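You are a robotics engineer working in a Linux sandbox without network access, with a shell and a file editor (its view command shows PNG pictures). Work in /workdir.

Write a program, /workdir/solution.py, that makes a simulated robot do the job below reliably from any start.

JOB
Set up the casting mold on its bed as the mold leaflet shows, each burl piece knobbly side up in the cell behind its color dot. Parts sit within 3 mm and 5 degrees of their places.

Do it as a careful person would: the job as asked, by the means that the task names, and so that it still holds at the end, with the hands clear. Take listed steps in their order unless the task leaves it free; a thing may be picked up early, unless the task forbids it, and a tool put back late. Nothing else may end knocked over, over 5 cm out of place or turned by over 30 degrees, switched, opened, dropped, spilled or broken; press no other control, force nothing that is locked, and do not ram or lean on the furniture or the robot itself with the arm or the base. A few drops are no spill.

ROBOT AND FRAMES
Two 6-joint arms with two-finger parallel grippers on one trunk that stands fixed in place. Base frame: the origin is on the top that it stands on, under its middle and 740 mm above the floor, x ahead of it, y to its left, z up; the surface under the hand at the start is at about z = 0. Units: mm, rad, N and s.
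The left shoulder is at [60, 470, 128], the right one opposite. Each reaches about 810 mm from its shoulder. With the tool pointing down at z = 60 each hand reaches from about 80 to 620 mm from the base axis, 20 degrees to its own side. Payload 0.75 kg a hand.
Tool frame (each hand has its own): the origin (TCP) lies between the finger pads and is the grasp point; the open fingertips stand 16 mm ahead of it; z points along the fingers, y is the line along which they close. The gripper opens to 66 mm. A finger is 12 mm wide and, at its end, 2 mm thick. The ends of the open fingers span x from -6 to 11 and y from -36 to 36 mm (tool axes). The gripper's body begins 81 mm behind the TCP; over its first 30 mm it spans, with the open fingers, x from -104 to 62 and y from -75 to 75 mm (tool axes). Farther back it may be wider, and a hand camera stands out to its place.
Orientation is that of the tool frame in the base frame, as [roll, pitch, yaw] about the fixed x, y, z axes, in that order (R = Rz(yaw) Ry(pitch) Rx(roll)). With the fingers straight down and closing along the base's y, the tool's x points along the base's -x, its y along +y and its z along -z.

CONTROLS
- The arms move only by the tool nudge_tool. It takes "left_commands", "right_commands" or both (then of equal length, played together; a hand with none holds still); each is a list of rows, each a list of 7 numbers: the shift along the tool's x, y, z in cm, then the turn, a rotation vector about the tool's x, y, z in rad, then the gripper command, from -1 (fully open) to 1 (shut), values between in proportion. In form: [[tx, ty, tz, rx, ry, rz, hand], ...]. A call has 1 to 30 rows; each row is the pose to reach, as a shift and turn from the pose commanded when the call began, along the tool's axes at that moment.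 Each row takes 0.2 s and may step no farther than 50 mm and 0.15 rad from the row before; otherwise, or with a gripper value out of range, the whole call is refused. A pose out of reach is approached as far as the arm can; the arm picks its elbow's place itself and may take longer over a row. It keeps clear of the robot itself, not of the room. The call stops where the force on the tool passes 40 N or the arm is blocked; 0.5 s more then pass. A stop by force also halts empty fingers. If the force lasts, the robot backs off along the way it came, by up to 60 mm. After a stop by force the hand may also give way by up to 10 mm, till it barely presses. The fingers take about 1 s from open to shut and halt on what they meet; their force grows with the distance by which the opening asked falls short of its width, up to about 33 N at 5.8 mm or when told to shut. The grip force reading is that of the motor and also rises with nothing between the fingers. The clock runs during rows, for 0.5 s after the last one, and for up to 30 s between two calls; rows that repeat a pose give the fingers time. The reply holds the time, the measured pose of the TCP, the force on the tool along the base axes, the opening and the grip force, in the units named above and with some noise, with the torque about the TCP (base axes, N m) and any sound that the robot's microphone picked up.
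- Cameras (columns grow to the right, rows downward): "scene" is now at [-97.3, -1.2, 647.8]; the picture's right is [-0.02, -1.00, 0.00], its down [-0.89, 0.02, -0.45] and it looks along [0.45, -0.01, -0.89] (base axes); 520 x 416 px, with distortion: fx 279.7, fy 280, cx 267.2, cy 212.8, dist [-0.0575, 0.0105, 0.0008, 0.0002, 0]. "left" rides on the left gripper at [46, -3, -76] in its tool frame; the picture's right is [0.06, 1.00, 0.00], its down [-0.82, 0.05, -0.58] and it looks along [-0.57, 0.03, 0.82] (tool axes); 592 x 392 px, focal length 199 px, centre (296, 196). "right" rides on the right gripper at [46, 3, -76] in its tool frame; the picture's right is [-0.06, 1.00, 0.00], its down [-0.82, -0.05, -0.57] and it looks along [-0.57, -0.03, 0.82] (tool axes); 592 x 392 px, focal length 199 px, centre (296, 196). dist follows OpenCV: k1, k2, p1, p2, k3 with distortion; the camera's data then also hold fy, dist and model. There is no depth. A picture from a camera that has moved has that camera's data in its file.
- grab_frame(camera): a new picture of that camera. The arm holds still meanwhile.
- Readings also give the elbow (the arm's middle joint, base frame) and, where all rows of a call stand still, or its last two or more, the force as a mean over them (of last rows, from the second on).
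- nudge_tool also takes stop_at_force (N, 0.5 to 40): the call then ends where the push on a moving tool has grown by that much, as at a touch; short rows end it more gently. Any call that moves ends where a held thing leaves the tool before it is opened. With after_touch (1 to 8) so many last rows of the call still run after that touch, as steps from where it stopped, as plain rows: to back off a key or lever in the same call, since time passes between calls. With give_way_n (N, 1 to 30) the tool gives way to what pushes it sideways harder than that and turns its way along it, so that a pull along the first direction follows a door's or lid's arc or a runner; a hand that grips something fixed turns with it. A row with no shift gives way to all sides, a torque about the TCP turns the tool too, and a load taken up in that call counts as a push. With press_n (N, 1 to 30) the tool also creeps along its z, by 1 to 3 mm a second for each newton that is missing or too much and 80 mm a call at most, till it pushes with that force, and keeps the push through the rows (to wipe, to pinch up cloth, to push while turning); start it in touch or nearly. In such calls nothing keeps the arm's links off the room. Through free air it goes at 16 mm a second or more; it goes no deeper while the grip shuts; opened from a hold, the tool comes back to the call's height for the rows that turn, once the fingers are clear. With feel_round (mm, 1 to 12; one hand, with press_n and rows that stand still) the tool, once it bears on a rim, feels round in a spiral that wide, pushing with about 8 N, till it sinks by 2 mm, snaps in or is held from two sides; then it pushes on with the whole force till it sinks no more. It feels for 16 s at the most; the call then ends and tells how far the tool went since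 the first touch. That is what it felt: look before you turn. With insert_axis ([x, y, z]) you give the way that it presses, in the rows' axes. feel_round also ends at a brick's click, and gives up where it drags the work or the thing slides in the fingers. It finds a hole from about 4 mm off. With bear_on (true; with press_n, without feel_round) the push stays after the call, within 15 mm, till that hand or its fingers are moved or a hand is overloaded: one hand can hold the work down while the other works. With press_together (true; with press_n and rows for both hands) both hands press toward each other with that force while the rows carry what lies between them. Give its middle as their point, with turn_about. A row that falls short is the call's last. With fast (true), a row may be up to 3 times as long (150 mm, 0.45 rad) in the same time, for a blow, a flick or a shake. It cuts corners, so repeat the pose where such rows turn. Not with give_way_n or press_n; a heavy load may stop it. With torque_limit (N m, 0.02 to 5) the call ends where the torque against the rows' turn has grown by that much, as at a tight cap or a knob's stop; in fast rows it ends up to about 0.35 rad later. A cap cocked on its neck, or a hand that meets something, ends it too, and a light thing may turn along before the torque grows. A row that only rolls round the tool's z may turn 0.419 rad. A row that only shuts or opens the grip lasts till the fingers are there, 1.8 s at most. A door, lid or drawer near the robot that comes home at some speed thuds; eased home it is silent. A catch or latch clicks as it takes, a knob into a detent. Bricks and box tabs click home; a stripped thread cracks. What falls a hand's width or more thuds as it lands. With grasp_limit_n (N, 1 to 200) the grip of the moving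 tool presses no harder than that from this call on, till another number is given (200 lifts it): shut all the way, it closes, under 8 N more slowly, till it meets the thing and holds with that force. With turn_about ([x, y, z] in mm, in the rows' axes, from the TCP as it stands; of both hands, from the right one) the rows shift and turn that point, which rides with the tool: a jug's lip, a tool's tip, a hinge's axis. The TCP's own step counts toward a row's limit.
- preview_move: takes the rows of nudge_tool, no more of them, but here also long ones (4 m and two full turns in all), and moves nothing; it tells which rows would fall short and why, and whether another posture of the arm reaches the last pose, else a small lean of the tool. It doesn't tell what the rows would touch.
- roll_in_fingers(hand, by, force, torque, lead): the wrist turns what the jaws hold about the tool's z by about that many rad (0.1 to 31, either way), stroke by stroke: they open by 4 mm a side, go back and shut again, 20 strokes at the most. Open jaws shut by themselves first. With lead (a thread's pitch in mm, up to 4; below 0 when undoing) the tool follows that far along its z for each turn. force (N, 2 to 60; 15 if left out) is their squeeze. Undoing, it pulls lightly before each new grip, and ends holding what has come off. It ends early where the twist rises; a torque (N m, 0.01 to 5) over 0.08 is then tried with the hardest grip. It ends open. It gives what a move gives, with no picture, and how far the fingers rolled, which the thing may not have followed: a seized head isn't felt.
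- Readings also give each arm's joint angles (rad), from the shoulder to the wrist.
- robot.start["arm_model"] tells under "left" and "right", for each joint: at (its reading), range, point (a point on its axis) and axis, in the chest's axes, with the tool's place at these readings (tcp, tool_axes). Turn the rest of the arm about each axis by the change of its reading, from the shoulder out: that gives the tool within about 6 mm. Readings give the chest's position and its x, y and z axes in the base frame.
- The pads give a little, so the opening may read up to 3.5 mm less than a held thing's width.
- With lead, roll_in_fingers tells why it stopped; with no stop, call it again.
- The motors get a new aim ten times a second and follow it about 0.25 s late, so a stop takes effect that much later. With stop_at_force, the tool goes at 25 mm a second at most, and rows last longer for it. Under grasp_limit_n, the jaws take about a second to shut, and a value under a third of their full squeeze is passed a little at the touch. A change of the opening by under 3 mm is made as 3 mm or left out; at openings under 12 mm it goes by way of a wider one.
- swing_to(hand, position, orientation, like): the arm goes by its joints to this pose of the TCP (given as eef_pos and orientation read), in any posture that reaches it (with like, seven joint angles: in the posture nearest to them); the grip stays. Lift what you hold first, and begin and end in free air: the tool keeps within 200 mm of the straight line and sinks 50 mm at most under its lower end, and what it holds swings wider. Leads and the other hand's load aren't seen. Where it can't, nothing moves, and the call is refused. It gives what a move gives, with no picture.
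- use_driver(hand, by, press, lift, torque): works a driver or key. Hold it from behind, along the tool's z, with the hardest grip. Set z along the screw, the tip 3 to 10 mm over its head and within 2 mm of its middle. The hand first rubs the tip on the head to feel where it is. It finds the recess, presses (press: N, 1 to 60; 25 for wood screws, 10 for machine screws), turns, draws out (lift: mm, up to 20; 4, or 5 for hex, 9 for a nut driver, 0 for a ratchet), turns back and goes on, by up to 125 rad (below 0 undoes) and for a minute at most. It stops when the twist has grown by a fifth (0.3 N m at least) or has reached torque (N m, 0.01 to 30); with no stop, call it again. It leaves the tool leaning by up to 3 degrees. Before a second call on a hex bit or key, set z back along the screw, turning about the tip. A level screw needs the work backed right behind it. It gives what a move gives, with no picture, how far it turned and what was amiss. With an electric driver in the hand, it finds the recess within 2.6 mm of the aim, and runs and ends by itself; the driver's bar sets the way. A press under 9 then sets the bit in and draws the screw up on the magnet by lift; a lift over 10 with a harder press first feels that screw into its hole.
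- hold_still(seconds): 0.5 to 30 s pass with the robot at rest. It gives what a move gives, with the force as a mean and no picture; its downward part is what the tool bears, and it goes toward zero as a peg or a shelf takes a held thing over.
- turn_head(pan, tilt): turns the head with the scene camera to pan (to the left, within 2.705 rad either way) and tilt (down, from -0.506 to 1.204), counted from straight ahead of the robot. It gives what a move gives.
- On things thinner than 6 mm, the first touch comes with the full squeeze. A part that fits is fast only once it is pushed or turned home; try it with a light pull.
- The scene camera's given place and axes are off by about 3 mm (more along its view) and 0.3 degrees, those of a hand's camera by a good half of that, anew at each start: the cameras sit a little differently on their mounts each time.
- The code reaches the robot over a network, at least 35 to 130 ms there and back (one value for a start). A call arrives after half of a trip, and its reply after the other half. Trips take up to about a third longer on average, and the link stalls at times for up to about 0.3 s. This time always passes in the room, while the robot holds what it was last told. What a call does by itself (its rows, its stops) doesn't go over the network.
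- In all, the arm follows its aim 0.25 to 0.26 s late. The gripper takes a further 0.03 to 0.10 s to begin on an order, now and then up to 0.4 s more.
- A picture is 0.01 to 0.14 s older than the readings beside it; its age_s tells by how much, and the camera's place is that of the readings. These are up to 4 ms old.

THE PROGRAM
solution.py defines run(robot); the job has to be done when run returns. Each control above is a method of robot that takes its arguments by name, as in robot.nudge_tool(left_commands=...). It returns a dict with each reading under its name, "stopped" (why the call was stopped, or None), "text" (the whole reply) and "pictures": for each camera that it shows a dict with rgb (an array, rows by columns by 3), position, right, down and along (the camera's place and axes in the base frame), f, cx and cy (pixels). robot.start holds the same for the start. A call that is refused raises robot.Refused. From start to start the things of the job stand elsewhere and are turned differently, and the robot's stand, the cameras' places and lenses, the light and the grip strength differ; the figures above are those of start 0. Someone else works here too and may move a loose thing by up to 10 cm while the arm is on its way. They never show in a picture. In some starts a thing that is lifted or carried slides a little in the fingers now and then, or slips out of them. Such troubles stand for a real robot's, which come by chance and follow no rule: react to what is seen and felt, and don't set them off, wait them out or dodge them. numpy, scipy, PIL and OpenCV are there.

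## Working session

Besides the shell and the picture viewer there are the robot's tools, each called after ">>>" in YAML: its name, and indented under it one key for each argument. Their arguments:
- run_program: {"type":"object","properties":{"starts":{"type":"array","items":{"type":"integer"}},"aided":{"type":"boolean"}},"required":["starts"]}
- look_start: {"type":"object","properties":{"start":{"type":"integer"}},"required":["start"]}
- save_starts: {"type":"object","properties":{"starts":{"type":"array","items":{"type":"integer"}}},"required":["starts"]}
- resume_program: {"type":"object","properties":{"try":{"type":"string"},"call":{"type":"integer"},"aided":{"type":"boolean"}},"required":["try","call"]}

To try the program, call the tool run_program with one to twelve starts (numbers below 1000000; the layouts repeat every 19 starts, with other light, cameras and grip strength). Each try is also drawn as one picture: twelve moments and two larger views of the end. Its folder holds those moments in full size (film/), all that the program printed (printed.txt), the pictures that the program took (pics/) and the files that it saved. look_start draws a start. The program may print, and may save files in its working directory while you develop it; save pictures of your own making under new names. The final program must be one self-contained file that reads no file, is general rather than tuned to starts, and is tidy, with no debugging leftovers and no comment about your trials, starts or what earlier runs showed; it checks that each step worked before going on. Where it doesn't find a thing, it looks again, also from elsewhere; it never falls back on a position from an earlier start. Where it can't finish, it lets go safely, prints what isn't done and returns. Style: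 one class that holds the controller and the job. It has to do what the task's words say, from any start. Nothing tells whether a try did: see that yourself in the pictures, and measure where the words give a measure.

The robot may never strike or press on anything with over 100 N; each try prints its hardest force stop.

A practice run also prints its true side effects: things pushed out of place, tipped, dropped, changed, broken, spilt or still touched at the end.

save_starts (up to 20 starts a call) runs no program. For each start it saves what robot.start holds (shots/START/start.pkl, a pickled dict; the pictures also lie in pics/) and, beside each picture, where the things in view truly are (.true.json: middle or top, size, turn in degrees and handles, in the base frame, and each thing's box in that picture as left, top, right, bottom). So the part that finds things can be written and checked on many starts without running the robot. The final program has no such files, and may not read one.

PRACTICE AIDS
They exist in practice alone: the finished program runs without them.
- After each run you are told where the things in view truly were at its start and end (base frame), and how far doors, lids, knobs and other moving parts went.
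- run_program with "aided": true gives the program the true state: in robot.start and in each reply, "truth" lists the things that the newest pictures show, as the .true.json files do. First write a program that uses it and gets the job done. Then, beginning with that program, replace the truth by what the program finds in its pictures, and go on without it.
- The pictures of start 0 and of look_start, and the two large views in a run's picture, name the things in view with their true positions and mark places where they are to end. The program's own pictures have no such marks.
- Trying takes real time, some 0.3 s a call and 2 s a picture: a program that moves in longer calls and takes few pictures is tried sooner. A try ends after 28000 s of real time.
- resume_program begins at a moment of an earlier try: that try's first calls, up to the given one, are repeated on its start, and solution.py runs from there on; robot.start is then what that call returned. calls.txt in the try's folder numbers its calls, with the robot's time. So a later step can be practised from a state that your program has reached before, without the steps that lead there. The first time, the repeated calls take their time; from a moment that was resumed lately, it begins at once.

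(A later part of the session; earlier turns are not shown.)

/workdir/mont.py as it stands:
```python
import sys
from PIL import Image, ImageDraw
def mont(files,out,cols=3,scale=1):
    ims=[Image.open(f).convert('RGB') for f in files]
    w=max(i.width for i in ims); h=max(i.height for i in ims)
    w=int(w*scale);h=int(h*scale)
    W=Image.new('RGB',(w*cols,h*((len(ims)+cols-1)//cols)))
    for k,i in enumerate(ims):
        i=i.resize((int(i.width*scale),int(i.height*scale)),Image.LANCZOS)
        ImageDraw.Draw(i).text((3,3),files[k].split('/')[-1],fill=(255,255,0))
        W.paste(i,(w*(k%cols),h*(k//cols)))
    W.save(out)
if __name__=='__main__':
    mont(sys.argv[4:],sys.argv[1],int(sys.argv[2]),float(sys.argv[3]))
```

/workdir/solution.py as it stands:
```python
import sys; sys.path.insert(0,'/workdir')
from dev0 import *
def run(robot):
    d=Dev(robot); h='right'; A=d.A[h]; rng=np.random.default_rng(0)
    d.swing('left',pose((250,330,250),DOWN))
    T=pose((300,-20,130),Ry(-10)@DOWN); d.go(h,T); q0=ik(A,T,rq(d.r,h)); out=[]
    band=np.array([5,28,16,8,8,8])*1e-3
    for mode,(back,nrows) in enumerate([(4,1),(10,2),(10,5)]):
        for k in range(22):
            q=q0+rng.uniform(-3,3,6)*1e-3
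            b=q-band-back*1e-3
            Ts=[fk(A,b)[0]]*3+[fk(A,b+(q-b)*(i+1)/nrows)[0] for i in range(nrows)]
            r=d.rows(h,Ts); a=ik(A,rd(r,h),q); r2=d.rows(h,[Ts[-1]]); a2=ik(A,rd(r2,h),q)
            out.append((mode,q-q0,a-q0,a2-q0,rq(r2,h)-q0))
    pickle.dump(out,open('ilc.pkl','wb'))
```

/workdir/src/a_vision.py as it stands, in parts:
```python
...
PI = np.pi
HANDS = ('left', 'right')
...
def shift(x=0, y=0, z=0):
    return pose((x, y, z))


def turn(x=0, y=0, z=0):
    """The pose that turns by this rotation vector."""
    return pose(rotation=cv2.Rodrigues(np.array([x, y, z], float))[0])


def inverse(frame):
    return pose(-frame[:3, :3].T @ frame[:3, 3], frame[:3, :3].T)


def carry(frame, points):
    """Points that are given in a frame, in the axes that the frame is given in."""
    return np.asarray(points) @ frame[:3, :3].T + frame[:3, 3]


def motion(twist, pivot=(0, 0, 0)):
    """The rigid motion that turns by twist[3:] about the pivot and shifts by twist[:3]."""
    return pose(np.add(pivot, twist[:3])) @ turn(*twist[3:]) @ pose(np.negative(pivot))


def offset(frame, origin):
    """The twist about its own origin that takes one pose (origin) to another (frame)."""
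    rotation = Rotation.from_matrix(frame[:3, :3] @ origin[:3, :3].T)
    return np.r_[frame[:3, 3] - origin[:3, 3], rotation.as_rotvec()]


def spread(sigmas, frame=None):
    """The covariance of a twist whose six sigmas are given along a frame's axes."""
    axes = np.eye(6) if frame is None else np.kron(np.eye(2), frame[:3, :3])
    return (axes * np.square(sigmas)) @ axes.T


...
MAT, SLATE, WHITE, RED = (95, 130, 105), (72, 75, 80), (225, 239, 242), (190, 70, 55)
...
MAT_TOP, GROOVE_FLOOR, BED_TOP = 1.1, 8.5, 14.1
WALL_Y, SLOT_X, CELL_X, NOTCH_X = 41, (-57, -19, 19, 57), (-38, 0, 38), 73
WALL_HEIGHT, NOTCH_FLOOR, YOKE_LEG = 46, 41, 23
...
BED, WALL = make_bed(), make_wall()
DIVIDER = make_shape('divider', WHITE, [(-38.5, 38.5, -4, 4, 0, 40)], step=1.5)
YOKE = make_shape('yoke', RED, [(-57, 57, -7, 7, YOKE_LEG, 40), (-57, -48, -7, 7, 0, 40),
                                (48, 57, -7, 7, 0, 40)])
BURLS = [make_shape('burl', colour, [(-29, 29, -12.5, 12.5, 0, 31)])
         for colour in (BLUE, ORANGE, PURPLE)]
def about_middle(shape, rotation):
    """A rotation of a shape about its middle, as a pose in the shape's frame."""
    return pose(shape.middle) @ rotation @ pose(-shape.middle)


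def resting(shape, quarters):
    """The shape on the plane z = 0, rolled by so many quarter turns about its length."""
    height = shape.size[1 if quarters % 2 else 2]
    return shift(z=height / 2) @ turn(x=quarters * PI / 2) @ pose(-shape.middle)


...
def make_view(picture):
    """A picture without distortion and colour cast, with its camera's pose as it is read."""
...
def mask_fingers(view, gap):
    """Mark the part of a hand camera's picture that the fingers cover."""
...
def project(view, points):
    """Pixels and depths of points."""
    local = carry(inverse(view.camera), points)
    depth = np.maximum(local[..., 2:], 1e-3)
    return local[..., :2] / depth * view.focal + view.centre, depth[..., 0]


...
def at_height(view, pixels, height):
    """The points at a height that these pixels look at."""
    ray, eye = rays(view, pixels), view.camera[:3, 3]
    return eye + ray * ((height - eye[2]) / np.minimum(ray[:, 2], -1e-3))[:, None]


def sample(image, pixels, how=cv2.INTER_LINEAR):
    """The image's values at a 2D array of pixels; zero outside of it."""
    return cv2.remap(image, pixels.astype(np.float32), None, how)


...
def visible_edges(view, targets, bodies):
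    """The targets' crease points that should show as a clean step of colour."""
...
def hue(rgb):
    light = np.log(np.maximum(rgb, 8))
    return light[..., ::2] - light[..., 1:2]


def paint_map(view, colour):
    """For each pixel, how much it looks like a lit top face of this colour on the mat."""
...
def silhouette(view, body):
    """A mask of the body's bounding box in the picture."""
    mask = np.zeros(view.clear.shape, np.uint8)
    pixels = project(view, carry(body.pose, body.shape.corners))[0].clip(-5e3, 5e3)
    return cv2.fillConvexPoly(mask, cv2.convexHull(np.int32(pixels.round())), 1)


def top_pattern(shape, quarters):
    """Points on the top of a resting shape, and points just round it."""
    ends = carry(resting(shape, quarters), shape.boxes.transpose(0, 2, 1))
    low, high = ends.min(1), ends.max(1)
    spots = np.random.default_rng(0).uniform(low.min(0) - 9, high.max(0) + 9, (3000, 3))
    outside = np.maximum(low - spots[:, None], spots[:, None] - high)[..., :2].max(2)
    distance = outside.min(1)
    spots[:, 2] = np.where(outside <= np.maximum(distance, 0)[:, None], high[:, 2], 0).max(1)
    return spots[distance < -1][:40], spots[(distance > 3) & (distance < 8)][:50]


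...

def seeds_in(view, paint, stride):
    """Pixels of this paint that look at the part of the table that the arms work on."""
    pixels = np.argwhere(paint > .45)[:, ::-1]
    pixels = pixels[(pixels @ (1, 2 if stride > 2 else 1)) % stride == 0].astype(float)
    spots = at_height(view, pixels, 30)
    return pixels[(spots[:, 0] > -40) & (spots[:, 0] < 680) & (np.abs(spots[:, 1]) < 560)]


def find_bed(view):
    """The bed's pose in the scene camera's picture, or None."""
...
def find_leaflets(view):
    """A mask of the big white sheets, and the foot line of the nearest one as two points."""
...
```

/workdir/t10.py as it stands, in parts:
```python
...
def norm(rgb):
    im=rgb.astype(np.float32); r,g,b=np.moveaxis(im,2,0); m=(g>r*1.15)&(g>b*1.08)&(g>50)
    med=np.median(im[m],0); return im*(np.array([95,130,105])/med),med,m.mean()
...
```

```bash
cd /workdir; python - <<'E'
s=open('src/a_vision.py').read()
a=s.index("    return spots[distance < -1][:40]"); b=s.index('def seeds_in')
s=s[:a]+'''    inner = spots[distance < -1][:42]
    return np.vstack([inner[inner[:, 0].argsort()], spots[(distance > 3) & (distance < 8)][:48]])


def search_top(view, paint, seeds, shape, quarters, floor_at):
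    """The best score and pose of a resting shape whose top is centred on one of the seeds."""
    rest = resting(shape, quarters)
    height = carry(rest, shape.corners)[:, 2].max()
    floor = floor_at(at_height(view, seeds, height + BED_TOP))
    feet = at_height(view, seeds, height + floor) - (0, 0, height)
    pattern = top_pattern(shape, quarters)
    lopsided = shape is YOKE and quarters % 2
    best = Record(score=-2, pose=None)
    for yaw in np.arange(0, 2 * PI if lopsided else PI, 5 / shape.size[0]):
        seen = sample(paint, project(view, feet[:, None] + carry(turn(z=yaw), pattern))[0])
        thirds = seen[:, :42].reshape(-1, 3, 14).mean(2)
        scores = (thirds.min(1) + thirds.mean(1)) / 2 - seen[:, 42:].mean(1)
        if scores.max() > best.score:
            best = Record(score=scores.max(), pose=pose(feet[scores.argmax()]) @ turn(z=yaw) @ rest)
    return best


'''+s[b:]
s=s.replace("< 560)]","< 530)]")
s=s.replace('''"""Points on the top of a resting shape, and points just round it."""''','''"""42 points along the top of a resting shape, then 48 points just round it."""''')
open('src/a_vision.py','w').write(s)
E
cat > src/b_arm.py <<'E'


# ------------------------------------------------------------------ arms

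UPPER_ARM, ELBOW_OFFSET, FOREARM, HAND_LENGTH = 300, 59.5, 300, 199.8
JOINT_LOW, JOINT_HIGH = (-3, -1.75, .1, -2.2, .3, -2.95), (3, 1.17, 2.9, 2.2, 2.15, 2.95)
FRICTION_LAG = np.array([1.8, 10, 5.5, 2, 2, 2]) * 1e-3
DOWN = turn(y=PI)
FINGERTIP, FULL_GAP, TRAVEL_HEIGHT = 16, 66, 92

# Errors of an arm: joint offsets, two sags, its base, its camera's mount, and a local remainder.
ARM_SIGMAS = np.r_[[.03] * 6, [.008] * 2, [3] * 3, [.003] * 3, [1.2] * 3, [.003] * 3,
                   [.5] * 3, [.002] * 3]
LOCAL = slice(20, 26)


def tool_pose(shoulder, angles):
    waist, lift, elbow, roll, bend, spin = angles
    return (pose(shoulder) @ turn(z=waist) @ turn(y=lift) @ shift(ELBOW_OFFSET, 0, UPPER_ARM)
            @ turn(y=elbow) @ shift(z=FOREARM) @ turn(z=roll) @ turn(y=bend) @ turn(z=spin)
            @ shift(z=HAND_LENGTH))


def wrist_of(shoulder, tool):
    return tool[:3, 3] - HAND_LENGTH * tool[:3, 2] - shoulder


def joint_angles(shoulder, tool):
    wrist = wrist_of(shoulder, tool)
    upper, skew = np.hypot(UPPER_ARM, ELBOW_OFFSET), np.arctan2(ELBOW_OFFSET, UPPER_ARM)
    cosine = (wrist @ wrist - upper ** 2 - FOREARM ** 2) / (2 * upper * FOREARM)
    fold = np.arccos(np.clip(cosine, -1, .997))
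    waist = np.arctan2(wrist[1], wrist[0])
    lift = (np.arctan2(np.hypot(*wrist[:2]), wrist[2]) - skew
            - np.arctan2(FOREARM * np.sin(fold), upper + FOREARM * np.cos(fold)))
    rest = (turn(z=waist) @ turn(y=lift + fold + skew))[:3, :3].T @ tool[:3, :3]
    return np.array([waist, lift, fold + skew, np.arctan2(rest[1, 2], rest[0, 2]),
                     np.arccos(np.clip(rest[2, 2], -1, 1)), np.arctan2(rest[2, 1], -rest[2, 0])])


def true_tool(arm, reading, errors=None):
    """Where the tool is when it reads like this."""
    errors = arm.errors if errors is None else errors
    angles = joint_angles(arm.shoulder, reading)
    plain = tool_pose(arm.shoulder, angles)
    sag = np.hypot(*wrist_of(arm.shoulder, reading)[:2]) / 500, np.sin(angles[1] + angles[2])
    angles += errors[:6]
    angles[1:3] += errors[6:8] * sag
    return (motion(errors[8:14], (300, 0, 0)) @ tool_pose(arm.shoulder, angles)
            @ inverse(plain) @ reading @ motion(errors[LOCAL]))


def true_camera(arm, reading, errors=None):
    errors = arm.errors if errors is None else errors
    return true_tool(arm, reading, errors) @ arm.mount @ motion(errors[14:20])


def reading_for(arm, tool):
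    """What the arm has to read for its tool to be at this pose."""
    reading = tool
    for _ in range(4):
        reading = reading @ inverse(true_tool(arm, reading)) @ tool
    return reading


def hand_points(gap):
    """Points on the fingers and the gripper's body, in the tool's frame."""
    points = [(x, y, z) for x in np.linspace(-104, 62, 7) for y in np.linspace(-75, 75, 6)
              for z in (-81, -125)]
    points += [(x, y, -68) for x in (35, 60) for y in (-20, 20)]
    for back in (0, 5, 10, 16, 24, 34, 46, 60, 75):
        width, thickness = 5 + .28 * back, 2 + .33 * back
        points += [(x, side * (gap / 2 + y), FINGERTIP - back) for side in (1, -1)
                   for x in (-width, 0, width) for y in (0, thickness)]
    return np.array(points)


def distances(points, body):
    """From each point to the body; negative inside it."""
    local = carry(inverse(body.pose), points)[:, None]
    outside = np.maximum(body.shape.boxes[..., 0] - local, local - body.shape.boxes[..., 1])
    return (np.linalg.norm(np.maximum(outside, 0), axis=2) + np.minimum(outside.max(2), 0)).min(1)


def raised(frame, height):
    return shift(z=height) @ frame
E
cat > src/c_job.py <<'E'


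# ------------------------------------------------------------------ the job

class Trouble(Exception):
    """A step did not work."""


class MoldSetter:
    """The controller of both arms, and the job that they do."""

    def __init__(self, robot):
        self.robot = robot
        self.arms = [self.make_arm(name) for name in HANDS]
        self.note(robot.start)
        self.bed = None
        self.seats = []
        self.parts = [Record(shape=shape, pose=None, guesses=[], seat=None)
                      for shape in [WALL] * 2 + [DIVIDER] * 4 + BURLS + [YOKE] * 2]
        self.leaflets = []
        self.scene = None

    # -------------------------------------------------------------- moving

    def make_arm(self, name):
        start = self.robot.start
        reading = self.read_pose(start, name)
        shoulder = np.add(start['arm_model'][name]['point'][1], start['chest position'])
        return Record(name=name, shoulder=shoulder, command=reading, reading=reading,
                      mount=inverse(reading) @ make_view(start['pictures'][name]).camera,
                      errors=np.zeros(len(ARM_SIGMAS)), spread=np.diag(ARM_SIGMAS ** 2),
                      last_look=reading, lag=np.array([0, -.012, -.005, 0, 0, 0]),
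                      heading=np.zeros(6), grip=-1.0, held=None, hold=None, hold_spread=None,
                      parked=False)

    @staticmethod
    def read_pose(reply, name):
        rotation = Rotation.from_euler('xyz', reply[name + '_orientation']).as_matrix()
        return pose(reply[name + '_eef_pos'], rotation)

    def note(self, reply):
        for arm in self.arms:
            arm.reading = self.read_pose(reply, arm.name)
            arm.tool = true_tool(arm, arm.reading)
            arm.gap = reply[arm.name + '_finger_gap']
            arm.push = reply[arm.name + '_wrist_force'][2]
            if arm.held:
                arm.held.pose = arm.tool @ arm.hold

    def play(self, arm, commands, **options):
        """Send the tool's command through these poses."""
        path = [arm.command]
        for command in commands:
            start, step = path[-1], offset(command, path[-1])
            count = int(max(np.linalg.norm(step[:3]) / 48, np.linalg.norm(step[3:]) / .145)) + 1
            path += [motion(step * (k + 1) / count, start[:3, 3]) @ start for k in range(count)]
        for first in range(1, len(path), 30):
            steps = [offset(inverse(arm.command) @ command, np.eye(4))
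                     for command in path[first:first + 30]]
            rows = [[*(step[:3] / 10).tolist(), *step[3:].tolist(), arm.grip] for step in steps]
            try:
                reply = self.robot.nudge_tool(**{arm.name + '_commands': rows}, **options)
            except self.robot.Refused as refusal:
                raise Trouble(f'a move was refused: {refusal}')
            arm.command = arm.command @ motion(steps[-1])
            self.note(reply)
            if reply['stopped']:
                arm.command, arm.heading = arm.reading, np.zeros(6)
                raise Trouble(f'the {arm.name} arm stopped: {reply["stopped"]}')

    def go(self, arm, goal, stride=30):
        """Move the tool along a straight line, allowing for the joints' sag and friction."""
        goal = reading_for(arm, goal)
        first, last = (joint_angles(arm.shoulder, end) for end in (arm.reading, goal))
        way = goal[:3, 3] - arm.reading[:3, 3]
        count = int(max(np.linalg.norm(way) / stride, np.abs(last - first).max() / .12)) + 1
        commands, previous = [], first
        for share in np.arange(1, count + 1) / count:
            waypoint = tool_pose(arm.shoulder, first + share * (last - first))
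            waypoint[:3, 3] = arm.reading[:3, 3] + share * way
            angles = joint_angles(arm.shoulder, waypoint)
            moving = np.abs(angles - previous) > .12 * FRICTION_LAG + 3e-4
            arm.heading = np.where(moving, np.sign(angles - previous), arm.heading)
            commands.append(tool_pose(arm.shoulder, angles + arm.lag + FRICTION_LAG * arm.heading))
            previous = angles
        arm.parked = False
        self.play(arm, commands)
        behind = joint_angles(arm.shoulder, arm.command) - joint_angles(arm.shoulder, arm.reading)
        arm.lag = np.clip(behind - FRICTION_LAG * arm.heading, -.07, .07)

    def reach(self, arm, goal, within=1.5, tries=5, stride=30):
        """Go to a pose in free air and correct till the tool is there."""
        for _ in range(tries):
            self.go(arm, goal, stride)
            miss = offset(goal, arm.tool)
            if np.linalg.norm(miss * (1, 1, .6, 100, 100, 100)) < within:
                return
        if np.linalg.norm(miss[:3]) > within + 4:
            raise Trouble(f'the {arm.name} arm does not get to its goal')

    def lowest(self, arm):
        """The height of the lowest point of the fingers and of what they hold."""
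        points = carry(arm.tool, hand_points(arm.gap))
        if arm.held:
            points = np.vstack([points, carry(arm.held.pose, arm.held.shape.corners)])
        return points[:, 2].min()

    def rise(self, arm):
        """Straight up, till everything on the table is passed over."""
        if self.lowest(arm) < TRAVEL_HEIGHT - 12:
            self.go(arm, raised(arm.tool, TRAVEL_HEIGHT - self.lowest(arm)), stride=12)

    def travel(self, arm, goal, within=3):
        """Up, across and down to a pose, with the other arm out of the way."""
        for other in self.arms:
            if other is not arm and not other.held:
                self.park(other)
        across = offset(goal, arm.tool)
        if np.hypot(*across[:2]) > 12 or np.linalg.norm(across[3:]) > .15:
            self.rise(arm)
            height = arm.tool[2, 3] - self.lowest(arm) + TRAVEL_HEIGHT
            self.go(arm, raised(goal, max(height - goal[2, 3], 0)))
        self.reach(arm, goal, within, stride=15)

    def park(self, arm):
        if not arm.parked:
            self.rise(arm)
            side = np.sign(arm.shoulder[1])
            self.go(arm, shift(240, 500 * side, 170) @ DOWN, stride=40)
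            arm.parked = True

    def set_gap(self, arm, gap):
        grip = float(np.clip(1 - gap / (FULL_GAP / 2), -1, 1))
        if abs(grip - arm.grip) > .01:
            arm.grip = grip
            self.play(arm, [arm.command] * 2)

    # -------------------------------------------------------------- seeing

    def bodies(self):
        return [self.bed] + [part for part in self.parts if part.pose is not None]

    def floor_at(self, spots):
        """The height of what a thing would stand on at these spots."""
        local = np.abs(carry(inverse(self.bed.pose), spots) - BED.middle)
        return np.where((local[:, :2] < BED.size[:2] / 2).all(1), BED_TOP, 0)

    def survey(self):
        """Find the bed, the leaflets and the loose parts with the scene camera."""
        for arm in self.arms:
            self.park(arm)
        self.robot.turn_head(pan=0, tilt=1.05)
        view = self.scene = make_view(self.robot.grab_frame(camera='scene')['pictures']['scene'])
        if self.bed is None:
            found = find_bed(view)
            if found is None:
                raise Trouble('the bed is not in sight')
            self.bed = Record(shape=BED, pose=found)
            self.seats = self.make_seats(found)
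        taken, self.leaflets = find_leaflets(view)
        for x, y, _, _ in BED.dots:
            dot = project(view, carry(self.bed.pose, (x, y, BED_TOP)))[0]
            cv2.circle(taken, tuple(int(u) for u in dot.round()), 3, 1, -1)
        for part in sorted(self.parts, key=lambda part: part.seat is None):
            if part.seat is None:
                self.spot(part, view, paint_map(view, part.shape.colour) * (1 - taken))
            if part.pose is not None:
                taken |= cv2.dilate(silhouette(view, part), np.ones((3, 3)))

    def spot(self, part, view, paint):
        """Guess a part's pose, standing and lying, from the best match of its top."""
        part.pose, part.guesses = None, []
        seeds = seeds_in(view, paint, 2)
        if len(seeds):
            standing = search_top(view, paint, seeds, part.shape, 0, self.floor_at)
            if standing.score > .2:
                middle = carry(standing.pose, part.shape.middle)
                near = np.linalg.norm(at_height(view, seeds, middle[2]) - middle, axis=1) < 45
                lying = search_top(view, paint, seeds[near], part.shape, 1, self.floor_at)
                part.guesses = [standing.pose, lying.pose]
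                part.pose = part.guesses[int(lying.score > standing.score + .15)]

    @staticmethod
    def make_seats(bed):
        """The places of the parts, in the leaflet's steps."""
        def seat(step, name, shape, x, y, z, yaw, entry):
            return Record(step=step, name=name, shape=shape, part=None, entry=entry,
                          pose=bed @ shift(x, y, z) @ turn(z=yaw))
        top = GROOVE_FLOOR + WALL_HEIGHT
        notch = GROOVE_FLOOR + NOTCH_FLOOR
        return ([seat(2, f'{name} wall', WALL, 0, y, GROOVE_FLOOR, yaw, BED_TOP - GROOVE_FLOOR)
                 for name, y, yaw in (('near', -WALL_Y, 0), ('far', WALL_Y, PI))]
                + [seat(3, f'divider {k + 1}', DIVIDER, x, 0, BED_TOP, PI / 2, top - BED_TOP)
                   for k, x in enumerate(SLOT_X)]
                + [seat(4, f'{name} burl piece', shape, x, 0, BED_TOP, PI / 2, top - BED_TOP)
                   for name, shape, x in zip(('blue', 'orange', 'purple'), BURLS, CELL_X)]
                + [seat(5, f'{name} yoke', YOKE, x, 0, notch - YOKE_LEG, PI / 2,
                        top - notch + YOKE_LEG)
                   for name, x in (('left', -NOTCH_X), ('right', NOTCH_X))])

    def look(self, arm):
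        """Take a picture; calibrate the arm on the mold, and measure what the fingers hold."""
        view = make_view(self.robot.grab_frame(camera=arm.name)['pictures'][arm.name])
        mask_fingers(view, arm.gap)
        arm.reading = view.camera @ inverse(arm.mount)
        kept = np.exp(-np.linalg.norm(offset(arm.reading, arm.last_look) * (1, 1, 1, 200, 200, 200))
                      / 150 - .02)
        arm.last_look = arm.reading
        arm.errors[LOCAL] *= kept
        arm.spread[LOCAL] *= kept
        arm.spread[:, LOCAL] *= kept
        arm.spread[LOCAL, LOCAL] += np.diag(ARM_SIGMAS[LOCAL] ** 2) * (1 - kept ** 2)
        self.place_camera(arm, view)
        view.calibrated = self.calibrate(arm, view)
        if arm.held:
            self.measure_held(arm, view)
        return view

    @staticmethod
    def place_camera(arm, view):
        view.camera = true_camera(arm, arm.reading)
        arm.tool = true_tool(arm, arm.reading)
        if arm.held:
            arm.held.pose = arm.tool @ arm.hold

    def calibrate(self, arm, view):
        """Update the arm's errors from the bed and the seated parts, as a Kalman filter does."""
        nudges = np.diag(ARM_SIGMAS * .01)
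        gain = np.array([offset(true_camera(arm, arm.reading, arm.errors + nudge), view.camera)
                         for nudge in nudges]).T / np.diag(nudges)
        prior = gain @ arm.spread @ gain.T
        fixed = [self.bed] + [p for p in self.parts if p.seat and p.shape in (WALL, DIVIDER)]
        fit = align(view, fixed, self.bodies(), view.camera[:3, 3], prior, noise=1)
        if fit.matched < 60 or fit.share < .45:
            return False
        blend = arm.spread @ gain.T @ np.linalg.inv(prior)
        arm.errors = arm.errors - blend @ fit.twist
        arm.spread = arm.spread - blend @ (prior - fit.spread) @ blend.T
        self.place_camera(arm, view)
        return True

    def fit_part(self, view, part, guess, prior):
        """The pose near the guess at which the part fits the picture best."""
        trial = Record(shape=part.shape, pose=guess)
        pivot = carry(guess, part.shape.middle)
        others = [body for body in self.bodies() if body is not part]
        fit = align(view, [trial], [trial] + others, pivot, prior)
        fit.pose = motion(fit.twist, pivot) @ guess
        return fit

    def measure_held(self, arm, view):
        """Update the held part's pose in the tool. It can slide and swing between the pads."""
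        part, axes = arm.held, np.kron(np.eye(2), arm.tool[:3, :3])
        fits = []
        for slide, swing in ((.5, .006), (6, .15)):
            prior = arm.hold_spread + spread((slide, .05, slide, 3e-4, swing, 1e-3))
            fits.append(self.fit_part(view, part, part.pose, axes @ prior @ axes.T))
        fit = fits[int(fits[1].share > fits[0].share + .08)]
        if fit.share < .4:
            raise Trouble(f'the {part.shape.kind} is not seen in the fingers')
        part.pose = fit.pose
        arm.hold, arm.hold_spread = inverse(arm.tool) @ fit.pose, axes.T @ fit.spread @ axes

    def identify(self, view, part):
        """Choose among a loose part's guesses and their flips. True if one fits the picture."""
        flips = [turn()]
        if part.shape is WALL:
            flips += [turn(z=PI)]
        if part.shape in (WALL, YOKE):
            flips += [flip @ turn(x=PI) for flip in flips]
        guesses = [guess @ about_middle(part.shape, flip) for guess in part.guesses for flip in flips]
        prior = spread((6, 6, 3, .012, .012, 7 / part.shape.size[0]))
        fit = max((self.fit_part(view, part, guess, prior) for guess in guesses or [part.pose]),
                  key=lambda fit: fit.matched * fit.share ** 2)
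        if fit.share < (.3 if part.shape in BURLS else .5) or fit.matched < 15:
            return False
        part.pose, part.guesses = fit.pose, []
        return True

    # -------------------------------------------------------------- planning

    @staticmethod
    def grasps(shape):
        """Ways to hold an upright part: the tool's pose in its frame, the width, and a cost."""
        depth, places = {'wall': (26, (0, -38, 38)), 'divider': (24, (5,)), 'yoke': (13, (12,)),
                         'burl': (12, (0,))}[shape.kind]
        for quarter in range(0, 4, 1 if shape in BURLS else 2):
            width = shape.size[1 - quarter % 2]
            for lean in np.radians((0, 10, 20, 30, -12, -24)):
                for place in places:
                    tool = (shift(z=shape.size[2] - depth) @ turn(z=quarter * PI / 2)
                            @ shift(x=-place) @ turn(y=-lean) @ DOWN @ shift(z=-FINGERTIP))
                    cost = (12 if lean < 0 else 5) * abs(lean) + abs(place) / 12
                    yield Record(tool=tool, width=width, cost=cost + 3 * (width == 25),
                                 opening=min(width + 24, FULL_GAP))

    def strain(self, arm, tool):
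        """The cost of working at this pose and of hovering over it."""
        cost = 0
        for each in (tool, raised(tool, 75)):
            angles = joint_angles(arm.shoulder, each)
            stretch = np.linalg.norm(wrist_of(arm.shoulder, each))
            if stretch > 588 or (angles < JOINT_LOW).any() or (angles > JOINT_HIGH).any():
                return np.inf
            cost += max(stretch - 500, 0) ** 2 / 800 + max(280 - stretch, 0) ** 2 / 400
        return cost

    def room(self, points):
        """The least distance from these points to the camera's pole and the leaflets."""
        least = np.hypot(points[:, 0], points[:, 1]).min() - 35
        for first, last in self.leaflets:
            length = np.linalg.norm(last - first)
            along = (last - first) / length
            ahead = np.array([-along[1], along[0]]) * np.sign(-along[1])
            before = .33 * points[:, 2] - (points[:, :2] - first) @ ahead
            beside = np.abs((points[:, :2] - (first + last) / 2) @ along) - length / 2
            least = min(least, np.maximum(before, beside).min())
        return least

    def crowding(self, tool, gap, part):
        """The cost of how near the hand comes to other things at this pose."""
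        points = carry(tool, hand_points(gap))
        low = points[points[:, 2] < 90]
        near = min([distances(low, body).min() for body in self.bodies() if body is not part
                    and np.linalg.norm(body.pose[:3, 3] - tool[:3, 3]) < 230] + [low[:, 2].min()])
        room = self.room(points)
        if near < 0 or room < 8:
            return np.inf
        return 60 / (near + 2) + max(35 - room, 0) ** 2 / 30

    def options(self, part, frame, picking):
        """The cost of each arm and grasp for the part at this pose."""
        grasps = list(self.grasps(part.shape))
        costs = np.array([[self.strain(arm, frame @ grasp.tool) for grasp in grasps]
                          for arm in self.arms])
        for k in np.flatnonzero(np.isfinite(costs).any(0)):
            grasp = grasps[k]
            tool = frame @ grasp.tool if picking else raised(frame @ grasp.tool, self.drop(part))
            gap = grasp.opening if picking else grasp.width + 4
            costs[:, k] += self.crowding(tool, gap, part) + grasp.cost / 2
        return costs

    @staticmethod
    def drop(part):
        """How far above its seat a part is let go: the fingers do not fit beside a burl piece."""
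        return 13 if part.shape in BURLS else 0

    @staticmethod
    def alike(shape, frame):
        """The poses of an upright shape that look the same as this one."""
        return [frame] if shape is WALL else [frame, frame @ turn(z=PI)]

    def plan(self, parts, seats):
        """The cheapest way to bring one of these parts to one of these seats, or nearer to it."""
        picks = [(part, self.options(part, part.pose, True)) for part in parts]
        plans, puts = [], []
        for seat in seats:
            for goal in self.alike(seat.shape, seat.pose):
                put = self.options(parts[0], goal, False)
                puts.append(put)
                plans += [(pick + put, part, seat, goal) for part, pick in picks]
        if min(costs.min() for costs, *_ in plans) > 60:
            plans += self.relays(picks, np.min(puts, axis=0))
        costs, part, seat, goal = min(plans, key=lambda plan: plan[0].min())
        if not np.isfinite(costs.min()):
            raise Trouble(f'no way to bring the {part.shape.kind} to its place')
        hand, index = np.unravel_index(costs.argmin(), costs.shape)
        return Record(arm=self.arms[hand], part=part, seat=seat, goal=goal, cost=costs.min(),
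                      grasp=list(self.grasps(part.shape))[index])

    def relays(self, picks, put):
        """Plans that stand a part on a free spot of the table, to be taken anew from there."""
        part, pick = min(picks, key=lambda item: item[1].min())
        plans = []
        for spot in self.free_spots(part):
            costs = pick + self.options(part, spot, False)
            if np.isfinite(costs.min()):
                onward = (self.options(part, spot, True) + put).min()
                plans.append((costs + onward + 10, part, None, spot))
        return plans

    def free_spots(self, part, count=24):
        """Upright poses for the part on bare mat that both arms reach, well spread."""
        bare = np.linalg.norm(hue(self.scene.image) - hue(MAT), axis=2) < .2
        half = part.shape.size[:2] / 2 + 14
        patch = np.array([(x, y, 0) for x in np.linspace(-half[0], half[0], 13)
                          for y in np.linspace(-half[1], half[1], 5)])
        others = [body for body in self.bodies() if body is not part]
        spots = []
        for x, y, yaw in np.random.default_rng(0).uniform((90, -170, 0), (480, 170, 2 * PI), (900, 3)):
            spot = shift(x, y) @ turn(z=yaw)
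            points = carry(spot, patch)
            if (self.room(points) > 35
                    and sample(np.float32(bare), project(self.scene, points)[0][None]).mean() > .93
                    and all(distances(points + (0, 0, 10), body).min() > 0 for body in others)):
                spots.append((np.hypot(x - 60, 470 + abs(y)), spot))
        return [spot for _, spot in sorted(spots, key=lambda item: item[0])[:count]]

    # -------------------------------------------------------------- handling

    def learn_arm(self, arm):
        """Calibrate an arm on views of the bed from several poses."""
        side = np.sign(arm.shoulder[1])
        middle = self.bed.pose[:3, 3]
        self.set_gap(arm, FULL_GAP)
        seen = 0
        for x, y, z, yaw, lean in ((0, 40, 150, 0, 15), (0, 70, 125, -60, 10), (-70, 70, 130, 50, 0),
                                   (-20, 150, 150, -90, 25), (-50, 30, 120, 0, -5)):
            tool = (shift(middle[0] + x, middle[1] + side * y, z) @ turn(z=side * np.radians(yaw))
                    @ turn(y=-np.radians(lean)) @ DOWN)
            while (np.linalg.norm(wrist_of(arm.shoulder, tool)) > 560
                   or self.room(carry(tool, hand_points(FULL_GAP))) < 35) and tool[0, 3] > 150:
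                tool = shift(-7, 5 * side) @ tool
            self.travel(arm, tool, within=15)
            seen += self.look(arm).calibrated
        if seen < 2:
            raise Trouble(f'the {arm.name} camera does not see the bed')

    def approach(self, parts, seats):
        """Hover over the part that is best to take next, till a picture confirms the plan."""
        plan = self.plan(parts, seats)
        for _ in range(4):
            arm, part = plan.arm, plan.part
            hover = raised(part.pose @ plan.grasp.tool, 55)
            self.travel(arm, hover)
            self.set_gap(arm, FULL_GAP)
            if not self.identify(self.look(arm), part):
                raise Trouble(f'the {part.shape.kind} is not where it was seen')
            plan = self.plan([part], seats)
            change = offset(raised(part.pose @ plan.grasp.tool, 55), hover)
            if plan.arm is arm and np.linalg.norm(change * (1, 1, 1, 60, 60, 60)) < 25:
                return plan
        raise Trouble(f'no steady view of the {part.shape.kind}')

    def take(self, arm, part, grasp):
        """Lower the fingers round the part, shut them and lift it."""
        above = part.shape.size[2] - carry(grasp.tool, (0, 0, FINGERTIP))[2] + 8
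        self.reach(arm, raised(part.pose @ grasp.tool, above), stride=12)
        if not self.identify(self.look(arm), part):
            raise Trouble(f'the {part.shape.kind} has moved')
        self.set_gap(arm, grasp.opening)
        self.reach(arm, raised(part.pose @ grasp.tool, above - 3), within=1.2)
        self.reach(arm, part.pose @ grasp.tool, within=1.2, tries=4, stride=8)
        hold = inverse(arm.tool) @ part.pose
        self.set_gap(arm, 0)
        if abs(arm.gap + 1 - grasp.width) > 4:
            raise Trouble(f'the fingers missed the {part.shape.kind}')
        # The pads centre and square the part; it keeps its place in their plane.
        planned = inverse(grasp.tool)
        slip = offset(hold, planned) * (1, 0, 1, 0, 1, 0)
        arm.held, arm.hold = part, motion(slip, planned[:3, 3]) @ planned
        arm.hold_spread = spread((1, 1, 1, .004, .012, .02))
        self.go(arm, raised(arm.tool, 14), stride=4)
        self.rise(arm)
        self.look(arm)

    def let_go(self, arm, margin):
        """Open the fingers a little and draw them up."""
        self.set_gap(arm, min(arm.gap + margin, FULL_GAP))
        arm.held = None
        self.go(arm, raised(arm.tool, 30), stride=6)

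    def steer(self, arm, goal, sink=None):
        """One step of the held part toward the goal. Small errors of height and tilt are left."""
        now = arm.held.pose
        step = offset(goal, now)
        step[2:5] -= np.clip(step[2:5], (-.6, -.003, -.003), (.6, .003, .003))
        if sink is not None:
            step[2] = -sink
        self.go(arm, motion(step, now[:3, 3]) @ arm.tool, stride=6)
        return now[2, 3] - arm.held.pose[2, 3]

    @staticmethod
    def misfit(part, goal):
        """How far the part's foot is off, sideways, at the worse of its ends."""
        ends = np.array([(-.5, 0, 0), (.5, 0, 0)]) * part.shape.size
        return np.abs(carry(inverse(goal) @ part.pose, ends) - ends)[:, :2].max()

    def line_up(self, arm, goal, within, tries=14):
        for _ in range(tries):
            if (self.misfit(arm.held, goal) < within
                    and abs(goal[2, 3] - arm.held.pose[2, 3]) < 1.5):
                return
            self.steer(arm, goal)

    def lower(self, arm, goal, floor):
        """Lower the held part along the goal's upright till it is at this height or bears on something."""
        free, stalls = arm.push, 0
        for _ in range(40):
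            left = arm.held.pose[2, 3] - floor
            if left < .3:
                return True
            sink = min(left + .5, 2)
            sunk = self.steer(arm, goal, sink)
            stalls = stalls + 1 if sunk < .3 * sink else 0
            if stalls >= 3 or arm.push > max(free, 4) + 6:
                break
        return False

    def aim(self, seat, goal):
        """Where a part has to go, given where the walls stand in their grooves."""
        if seat.shape is WALL:
            return goal
        walls = [wall.part.pose for wall in self.seats[:2]]
        x = carry(inverse(self.bed.pose), goal[:3, 3])[0]
        near, far = carry(walls[0], (x, 0, 44)), carry(walls[1], (-x, 0, 44))
        across = carry(inverse(goal), far)[:2] - carry(inverse(goal), near)[:2]
        middle = np.r_[(near + far)[:2] / 2, goal[2, 3]]
        return pose(middle, goal[:3, :3]) @ turn(z=np.arctan(across[1] / across[0]))

    def measure_walls(self, view):
        for seat in self.seats[:2]:
            if seat.part:
                prior = spread((.3, .3, .15, .004, .001, .002), seat.pose)
                fit = self.fit_part(view, seat.part, seat.part.pose, prior)
                if fit.matched > 40 and fit.share > .5:
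                    seat.part.pose = fit.pose

    def insert(self, arm, seat, nominal):
        """Bring the held part into its seat."""
        part = arm.held
        self.travel(arm, raised(nominal, seat.entry + 16) @ inverse(arm.hold))
        self.look(arm)
        for attempt in range(8):
            self.line_up(arm, raised(self.aim(seat, nominal), seat.entry + 5), .8)
            self.measure_walls(self.look(arm))
            goal = self.aim(seat, nominal)
            self.line_up(arm, raised(goal, seat.entry + 2), .3)
            self.lower(arm, goal, goal[2, 3] + (self.drop(part) or -3))
            if part.pose[2, 3] - goal[2, 3] < self.drop(part) + 2:
                return
        raise Trouble(f'the {seat.name} does not go in')

    def stand_down(self, arm, spot):
        self.travel(arm, raised(spot, 12) @ inverse(arm.hold), within=2)
        self.look(arm)
        self.line_up(arm, raised(spot, 5), 1.5)
        self.lower(arm, spot, spot[2, 3] - 5)

    def is_seated(self, view, part, seat, goal):
        """Measure a part in its seat."""
        fit = self.fit_part(view, part, goal, spread((1.5, 1.5, 3, .03, .02, .02), goal))
        part.pose = fit.pose
        error = offset(fit.pose, goal)
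        return fit.share > .3 and np.linalg.norm(error[:3]) < 2.5 and np.linalg.norm(error[3:]) < .07

    def transfer(self, parts, seats):
        plan = self.approach(parts, seats)
        arm, part, seat = plan.arm, plan.part, plan.seat
        self.take(arm, part, plan.grasp)
        if seat:
            self.insert(arm, seat, plan.goal)
        else:
            self.stand_down(arm, plan.goal)
        self.let_go(arm, 7 if part.shape is YOKE or part.shape in BURLS else 14)
        self.go(arm, raised(arm.tool, 15))
        self.set_gap(arm, FULL_GAP)
        view = self.look(arm)
        if seat:
            if not self.is_seated(view, part, seat, plan.goal):
                raise Trouble(f'the {seat.name} is not in its seat')
            seat.part, part.seat = part, seat

    def recover(self):
        for arm in self.arms:
            arm.held = None
            self.set_gap(arm, FULL_GAP)
        self.survey()

    def run(self):
        self.survey()
        for arm in self.arms[::-1]:
            self.learn_arm(arm)
        troubles = 0
        while troubles < 3:
            empty = [seat for seat in self.seats if seat.part is None]
            if not empty:
                break
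            seats = [seat for seat in empty if seat.shape is empty[0].shape]
            parts = [part for part in self.parts if part.shape is empty[0].shape
                     and part.seat is None and part.pose is not None]
            try:
                if not parts:
                    raise Trouble(f'no {empty[0].shape.kind} is in sight')
                self.transfer(parts, seats)
            except Trouble as trouble:
                print('Trouble:', trouble)
                troubles += 1
                self.recover()
        for arm in self.arms:
            self.park(arm)


def run(robot):
    MoldSetter(robot).run()
E
cat > hooks.py <<'E'


# ================================================================== DEV HOOKS
import pickle as _pk, time as _tm, os as _os, traceback as _tb
np.set_printoptions(precision=2, suppress=True, linewidth=200)
_DEG = np.array([1, 1, 1, 57.3, 57.3, 57.3])
class _Rec:
    def __init__(s, robot):
        s._r = robot; s.start = robot.start; s.Refused = robot.Refused; s.log = []; s.n = 0; s.truth = None; s.t = 0
    def __getattr__(s, name):
        def call(**kw):
            s.n += 1
            r = getattr(s._r, name)(**kw); s.log.append((name, kw, r)); s.truth = r.get('truth', s.truth); s.t = r.get('time', s.t)
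            if r.get('stopped') or 'sound' in r.get('text', '').lower() or 'short' in r.get('text', '').lower(): print(f'[{s.n}] TEXT', r['text'][:330].replace('\n', ' | '))
            return r
        return call
def _overlay(view, bodies, name):
    im = cv2.resize(view.image[..., ::-1].clip(0, 255).astype(np.uint8), None, fx=2, fy=2, interpolation=cv2.INTER_CUBIC)
    for b in bodies:
        for u in visible_edges(view, [b], bodies).pixels:
            cv2.circle(im, tuple(((u + .5) * 32 - 8).astype(int)), 12, (0, 0, 255) if b.shape is not YOKE else (255, 255, 0), -1, cv2.LINE_AA, 4)
    cv2.drawContours(im, [c * 2 for c in cv2.findContours(np.uint8(view.clear < .5), cv2.RETR_LIST, cv2.CHAIN_APPROX_NONE)[0]], -1, (0, 160, 160), 1)
    _os.makedirs('dbg', exist_ok=True); cv2.imwrite(f'dbg/{name}.jpg', im, [cv2.IMWRITE_JPEG_QUALITY, 88])
_align = align
_last = []
def align(*a, **k):
    f = _align(*a, **k); _last.append(f); return f
class _Dev(MoldSetter):
    def p(s, *a): print(f'[{s.robot.n} {s.robot.t:.0f}s]', *a, flush=True)
    def survey(s, *a, **k):
        r = super().survey(*a, **k); _overlay(s.scene, s.bodies(), f'{s.robot.n:04d}_scene')
        s.p('survey', s.bed.pose[:2, 3], [(q.shape.kind, None if q.pose is None else (carry(q.pose, q.shape.middle).round().astype(int).tolist(), round(q.pose[2, 2]))) for q in s.parts if q.seat is None]); return r
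    def look(s, arm, *a, **k):
        s.view = None
        try: return super().look(arm, *a, **k)
        finally: _overlay(s.view, s.bodies(), f'{s.robot.n:04d}_{arm.name}')
    def calibrate(s, arm, view):
        s.view = view; ok = super().calibrate(arm, view); f = _last[-1]
        s.p('  cal', arm.name, ok, f'{f.matched:.0f}/{f.expected}', f.twist * _DEG); return ok
    def measure_held(s, arm, view):
        h = arm.hold; n = len(_last)
        try: return super().measure_held(arm, view)
        finally: s.p('  held', [f'{f.matched:.0f}/{f.expected}' for f in _last[n:]], 'change', offset(arm.hold, h) * _DEG)
    def identify(s, view, part, *a, **k):
        h = part.pose; n = len(_last); ok = super().identify(view, part, *a, **k)
        s.p('  ident', part.shape.kind, ok, [f'{f.matched:.0f}/{f.expected}' for f in _last[n:]], offset(part.pose, h) * _DEG, 'z %.1f up' % part.pose[2, 3], part.pose[:3, 2] * 57.3)
        _overlay(view, s.bodies(), f'{s.robot.n:04d}_id'); return ok
    def plan(s, *a, **k):
        t = _tm.process_time(); q = super().plan(*a, **k)
        s.p('plan', q.part.shape.kind, q.part.pose[:2, 3].round(), q.arm.name, q.seat.name if q.seat else q.goal[:2, 3], 'cost %.0f' % q.cost, 'lean %.0f' % np.degrees(np.arcsin(-q.grasp.tool[2, 0])), 'w', q.grasp.width, '%.1fs' % (_tm.process_time() - t)); return q
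    def steer(s, arm, goal, *a, **k):
        r = super().steer(arm, goal, *a, **k)
        s.p('    steer', a, offset(inverse(goal) @ arm.held.pose, np.eye(4)) * _DEG, 'push', arm.push); return r
    def is_seated(s, view, part, seat, *a, **k):
        ok = super().is_seated(view, part, seat, *a, **k); f = _last[-1]
        s.p('SEATED', seat.name, ok, f'{f.matched:.0f}/{f.expected}', min((offset(inverse(g) @ part.pose, np.eye(4)) * _DEG for g in s.alike(part.shape, seat.pose)), key=np.linalg.norm))
        _overlay(view, s.bodies(), f'{s.robot.n:04d}_seat'); return ok
def run(robot):
    cv2.setNumThreads(1); r = _Rec(robot); job = _Dev(r)
    try: job.run()
    finally:
        _pk.dump((r.start, r.log), open('log.pkl', 'wb')); print('cpu', _tm.process_time())
E
cat > build.sh <<'E'
#!/bin/bash
cd /workdir; cat src/a_vision.py src/b_arm.py src/c_job.py > mold.py
if [ "$1" = final ]; then cp mold.py solution.py; else (echo "import os; os.environ['OPENBLAS_NUM_THREADS']='1'"; cat mold.py hooks.py $1) > solution.py; fi
python -c "import solution" && wc -l mold.py
E
chmod +x build.sh; ./build.sh; python - <<'E'
from mold import *
import pickle
st=pickle.load(open('shots/0/start.pkl','rb'))
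for h in HANDS:
    T=MoldSetter.read_pose(st,h); sh=np.add(st['arm_model'][h]['point'][1],st['chest position']); q=joint_angles(sh,T); print(sh,q.round(3),st[h+'_joint angles'],offset(tool_pose(sh,q),T).round(4))
print(WALL in (DIVIDER,YOKE))
E
```

```text
1101 mold.py
[ 59.8 470.  128. ] [-9.240e-01  3.720e-01  1.120e+00 -1.000e-03  1.668e+00 -9.200e-01] [0.925, 0.372, 0.0, 1.119, 0.002, 1.669, 0.92] [ 0.  0.  0.  0.  0. -0.]
[  59.8 -470.   128. ] [0.875 0.123 1.25  0.    1.782 0.867] [0.874, 0.122, 0.0, 1.251, 0.0, 1.782, 0.867] [ 0.  0. -0.  0. -0. -0.]
False
```

```bash
cd /workdir; sed -i -E "s/([a-z.]*shape) in BURLS/\1.kind == 'burl'/g; s/p.shape in \(WALL, DIVIDER\)/p.shape.kind in ('wall', 'divider')/; s/part.shape in \(WALL, YOKE\)/part.shape.kind in ('wall', 'yoke')/" src/c_job.py; ./build.sh; cat > t17.py <<'E'
import os; os.chdir('/workdir/tmp')
import sys; sys.path.insert(0,'/workdir')
from solution import *
from solution import _Dev,_Rec,_last,_overlay
import pickle,time
class Fake:
    Refused=ValueError
    def __init__(s,st): s.start=st; s.next=None
    def grab_frame(s,camera): return s.next
    def turn_head(s,**k): return {}
for s in (0,7,4):
    st,L=pickle.load(open(f'../runs/005_start{s}/log.pkl','rb'))
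    f=Fake(st); j=_Dev(_Rec(f))
    for a in j.arms: a.parked=True
    f.next=[e for e in L if e['tag']=='scene'][0]['r']; t=time.time(); j.survey(); print(time.time()-t)
    for a in j.arms:
        for e in [e for e in L if e['tag']=='pic' and e['h']==a.name][::3]:
            f.next=e['r']; j.look(a)
        print(a.errors[:8]*57.3,a.errors[8:11],a.errors[14:17])
    print(time.time()-t)
    for k in (0,2,6,9):
        sh=j.parts[k].shape
        if k==2:
            for q,se in zip(j.parts[:2],j.seats[:2]): q.pose=se.pose; q.seat=se; se.part=q
        j.plan([p for p in j.parts if p.shape is sh],[x for x in j.seats if x.shape is sh][:1])
E
python t17.py
```

```text
1101 mold.py
[2 0s] survey [307.68  47.04] [('wall', ([102, 107, 23], 1)), ('wall', ([210, 268, 23], 1)), ('divider', ([181, -147, 20], 1)), ('divider', ([222, -226, 20], 1)), ('divider', ([204, -187, 20], 1)), ('divider', ([244, -265, 20], 1)), ('burl', ([427, -138, 16], 1)), ('burl', ([417, -272, 15], 1)), ('burl', ([412, 51, 16], 1)), ('yoke', ([493, 296, 20], 1)), ('yoke', ([336, 238, 20], 1))]
1.6045489311218262
[3 0s]   cal left True 224/268 [ 8.67 10.81  3.17  1.1   1.82 -2.38]
[4 0s]   cal left True 507/534 [ 0.71  1.51 -0.17 -0.08 -0.05 -0.08]
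[5 0s]   cal left True 199/237 [ 1.1   0.57  0.17  0.06  0.11 -0.03]
[6 0s]   cal left True 191/235 [-0.82  0.23  0.39 -0.13  0.1  -0.04]
[7 0s]   cal left True 253/267 [-0.67 -0.41 -0.33  0.02 -0.01 -0.04]
[8 0s]   cal left True 240/268 [ 0.15 -0.1   0.14 -0.   -0.05 -0.03]
[-0.89  0.32 -0.45  1.05 -2.2  -3.07 -0.01  0.02] [-5.97 -0.78 -1.55] [-0.66 -0.09 -0.16]
[9 0s]   cal right True 219/247 [ 8.1  -1.04  2.91 -0.42  2.56 -2.8 ]
[10 0s]   cal right True 86/152 [ 0.19  0.3  -0.19 -0.13  0.02  0.11]
[11 0s]   cal right True 121/186 [ 0.54  0.07 -0.17 -0.09 -0.03  0.03]
[12 0s]   cal right True 415/466 [-0.49  0.46  1.01  0.11 -0.09 -0.01]
[13 0s]   cal right True 279/330 [ 0.38 -0.38  0.25 -0.01  0.04  0.03]
[14 0s]   cal right True 234/264 [-0.44  0.61  0.16  0.1   0.06 -0.02]
[ 0.98 -0.32  0.39 -1.57 -1.72 -1.86  0.15  0.05] [-2.75 -1.84 -0.74] [-0.64  0.1  -0.02]
2.77305006980896
[14 0s] plan wall [102. 107.] left near wall cost 6 lean 0 w 12.0 0.1s
[14 0s] plan divider [ 181. -147.] right [137.97   0.17] cost 24 lean 0 w 8.0 0.6s
[14 0s] plan burl [ 427. -138.] right [148.41 -13.13] cost 25 lean 20 w 58.0 1.0s
[14 0s] plan yoke [336. 238.] left left yoke cost 6 lean 0 w 14.0 0.0s
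[2 0s] survey [313.59 -49.84] [('wall', ([199, -43, 23], 1)), ('wall', ([162, 197, 23], 1)), ('divider', ([264, -300, 20], 1)), ('divider', ([220, -377, 20], 1)), ('divider', ([281, -261, 20], 1)), ('divider', ([240, -338, 20], 1)), ('burl', ([435, -261, 16], 1)), ('burl', ([457, -334, 15], 1)), ('burl', ([428, -204, 16], 1)), ('yoke', ([425, 129, 20], 1)), ('yoke', ([440, 253, 20], 1))]
2.03804874420166
[3 0s]   cal left True 247/308 [ 0.56  4.53  6.09 -1.32  3.26  2.12]
[4 0s]   cal left True 380/388 [ 0.14 -1.04  0.98 -0.11 -0.06 -0.02]
[5 0s]   cal left True 267/310 [ 0.59  0.52  0.5  -0.02 -0.06  0.01]
[6 0s]   cal left True 141/170 [ 0.26 -0.15  0.57  0.05  0.02  0.01]
[7 0s]   cal left True 176/200 [-0.37  0.04 -0.29 -0.1  -0.05 -0.02]
[8 0s]   cal left True 215/368 [ 0.2   0.13  0.68  0.01  0.04 -0.02]
[-1.07  0.3  -0.12  3.34 -0.45  0.36 -0.09  0.02] [ 1.4  -3.07 -1.32] [-0.63  0.24  0.6 ]
[9 0s]   cal right True 217/298 [-1.76  2.31 -6.05 -1.48 -1.98  0.01]
[10 0s]   cal right True 186/201 [-0.54 -0.27 -0.41 -0.01 -0.15 -0.17]
[11 0s]   cal right True 258/309 [-2.64 -0.22  0.06  0.05 -0.02 -0.01]
[12 0s]   cal right True 199/202 [ 0.77  0.1  -0.01 -0.06  0.09  0.02]
[13 0s]   cal right True 173/202 [-0.21  0.69 -0.04  0.01 -0.05 -0.03]
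[14 0s]   cal right True 67/68 [ 0.13  0.2  -0.02  0.01 -0.04 -0.01]
[-0.66 -0.16 -0.44  2.27  0.51 -0.58 -0.09 -0.04] [ 1.7  -2.17 -0.8 ] [ 0.94 -1.08 -1.02]
3.189059019088745
[14 0s] plan wall [199. -43.] right near wall cost 6 lean 0 w 12.0 0.1s
[14 0s] plan divider [ 264. -300.] right divider 1 cost 15 lean 10 w 8.0 0.0s
[14 0s] plan burl [ 435. -261.] right blue burl piece cost 14 lean 10 w 25.0 0.0s
[14 0s] plan yoke [440. 253.] left left yoke cost 9 lean 10 w 14.0 0.0s
[2 0s] survey [253.51  -5.28] [('wall', ([132, 68, 23], 1)), ('wall', ([251, 212, 23], 1)), ('divider', ([99, -105, 20], 1)), ('divider', ([101, -150, 20], 1)), ('divider', ([103, -195, 20], 1)), ('divider', ([97, -60, 20], 1)), ('burl', ([391, -273, 15], 1)), ('burl', ([199, -373, 16], 1)), ('burl', ([348, -120, 16], 1)), ('yoke', ([473, 356, 20], 1)), ('yoke', ([370, 73, 20], 1))]
2.600835084915161
[3 0s]   cal left True 75/105 [-17.71   1.77  -2.62   2.18  -1.7   -2.34]
[4 0s]   cal left False 58/200 [-1.03  2.66  1.3  -1.29  0.15 -0.16]
[5 0s]   cal left False 84/220 [ 0.03 -0.   -0.38 -0.38 -0.11 -0.26]
[6 0s]   cal left True 100/138 [-0.05  0.55 -0.02  0.13 -0.15 -0.23]
[7 0s]   cal left False 88/245 [-0.95 -0.36  0.32 -0.65  0.26 -0.01]
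[8 0s]   cal left True 90/137 [-0.66  3.85  0.88 -1.1   0.49 -0.22]
[ 1.48  0.63 -0.75 -1.94 -0.11 -0.7  -0.17 -0.01] [ 6.11 -4.04  0.98] [-1.47  0.39  0.6 ]
[9 0s]   cal right True 92/133 [-17.05   7.19  -4.3   -0.72  -1.21   1.07]
[10 0s]   cal right True 88/120 [-0.68 -0.88  0.23  0.3   0.06  0.05]
[11 0s]   cal right False 44/193 [-3.26  0.91  0.83  0.27  0.25 -0.  ]
[12 0s]   cal right False 43/148 [-0.25  1.25  0.4   0.04 -0.19 -0.04]
[13 0s]   cal right False 68/213 [ 0.82  0.26  0.56  0.05 -0.07  0.02]
[14 0s]   cal right False 29/129 [ 0.62  0.5   0.43 -0.03 -0.06  0.05]
[-1.88  0.31 -0.52  1.16  0.27 -0.68 -0.11 -0.04] [ 1.84 -0.74  1.33] [-0.15  0.62 -0.26]
3.629472494125366
[14 0s] plan wall [251. 212.] left near wall cost 8 lean 10 w 12.0 0.1s
[14 0s] plan divider [ 103. -195.] right divider 1 cost 20 lean 10 w 8.0 0.1s
[14 0s] plan burl [ 391. -273.] right blue burl piece cost 15 lean 30 w 25.0 0.0s
[14 0s] plan yoke [370.  73.] right left yoke cost 24 lean 30 w 14.0 0.0s
```

```bash
cd /workdir; python mont.py tmp/a.png 2 0.65 tmp/dbg/0003_left.jpg tmp/dbg/0005_left.jpg tmp/dbg/0009_right.jpg tmp/dbg/0011_right.jpg
```

```text
(no output)
```

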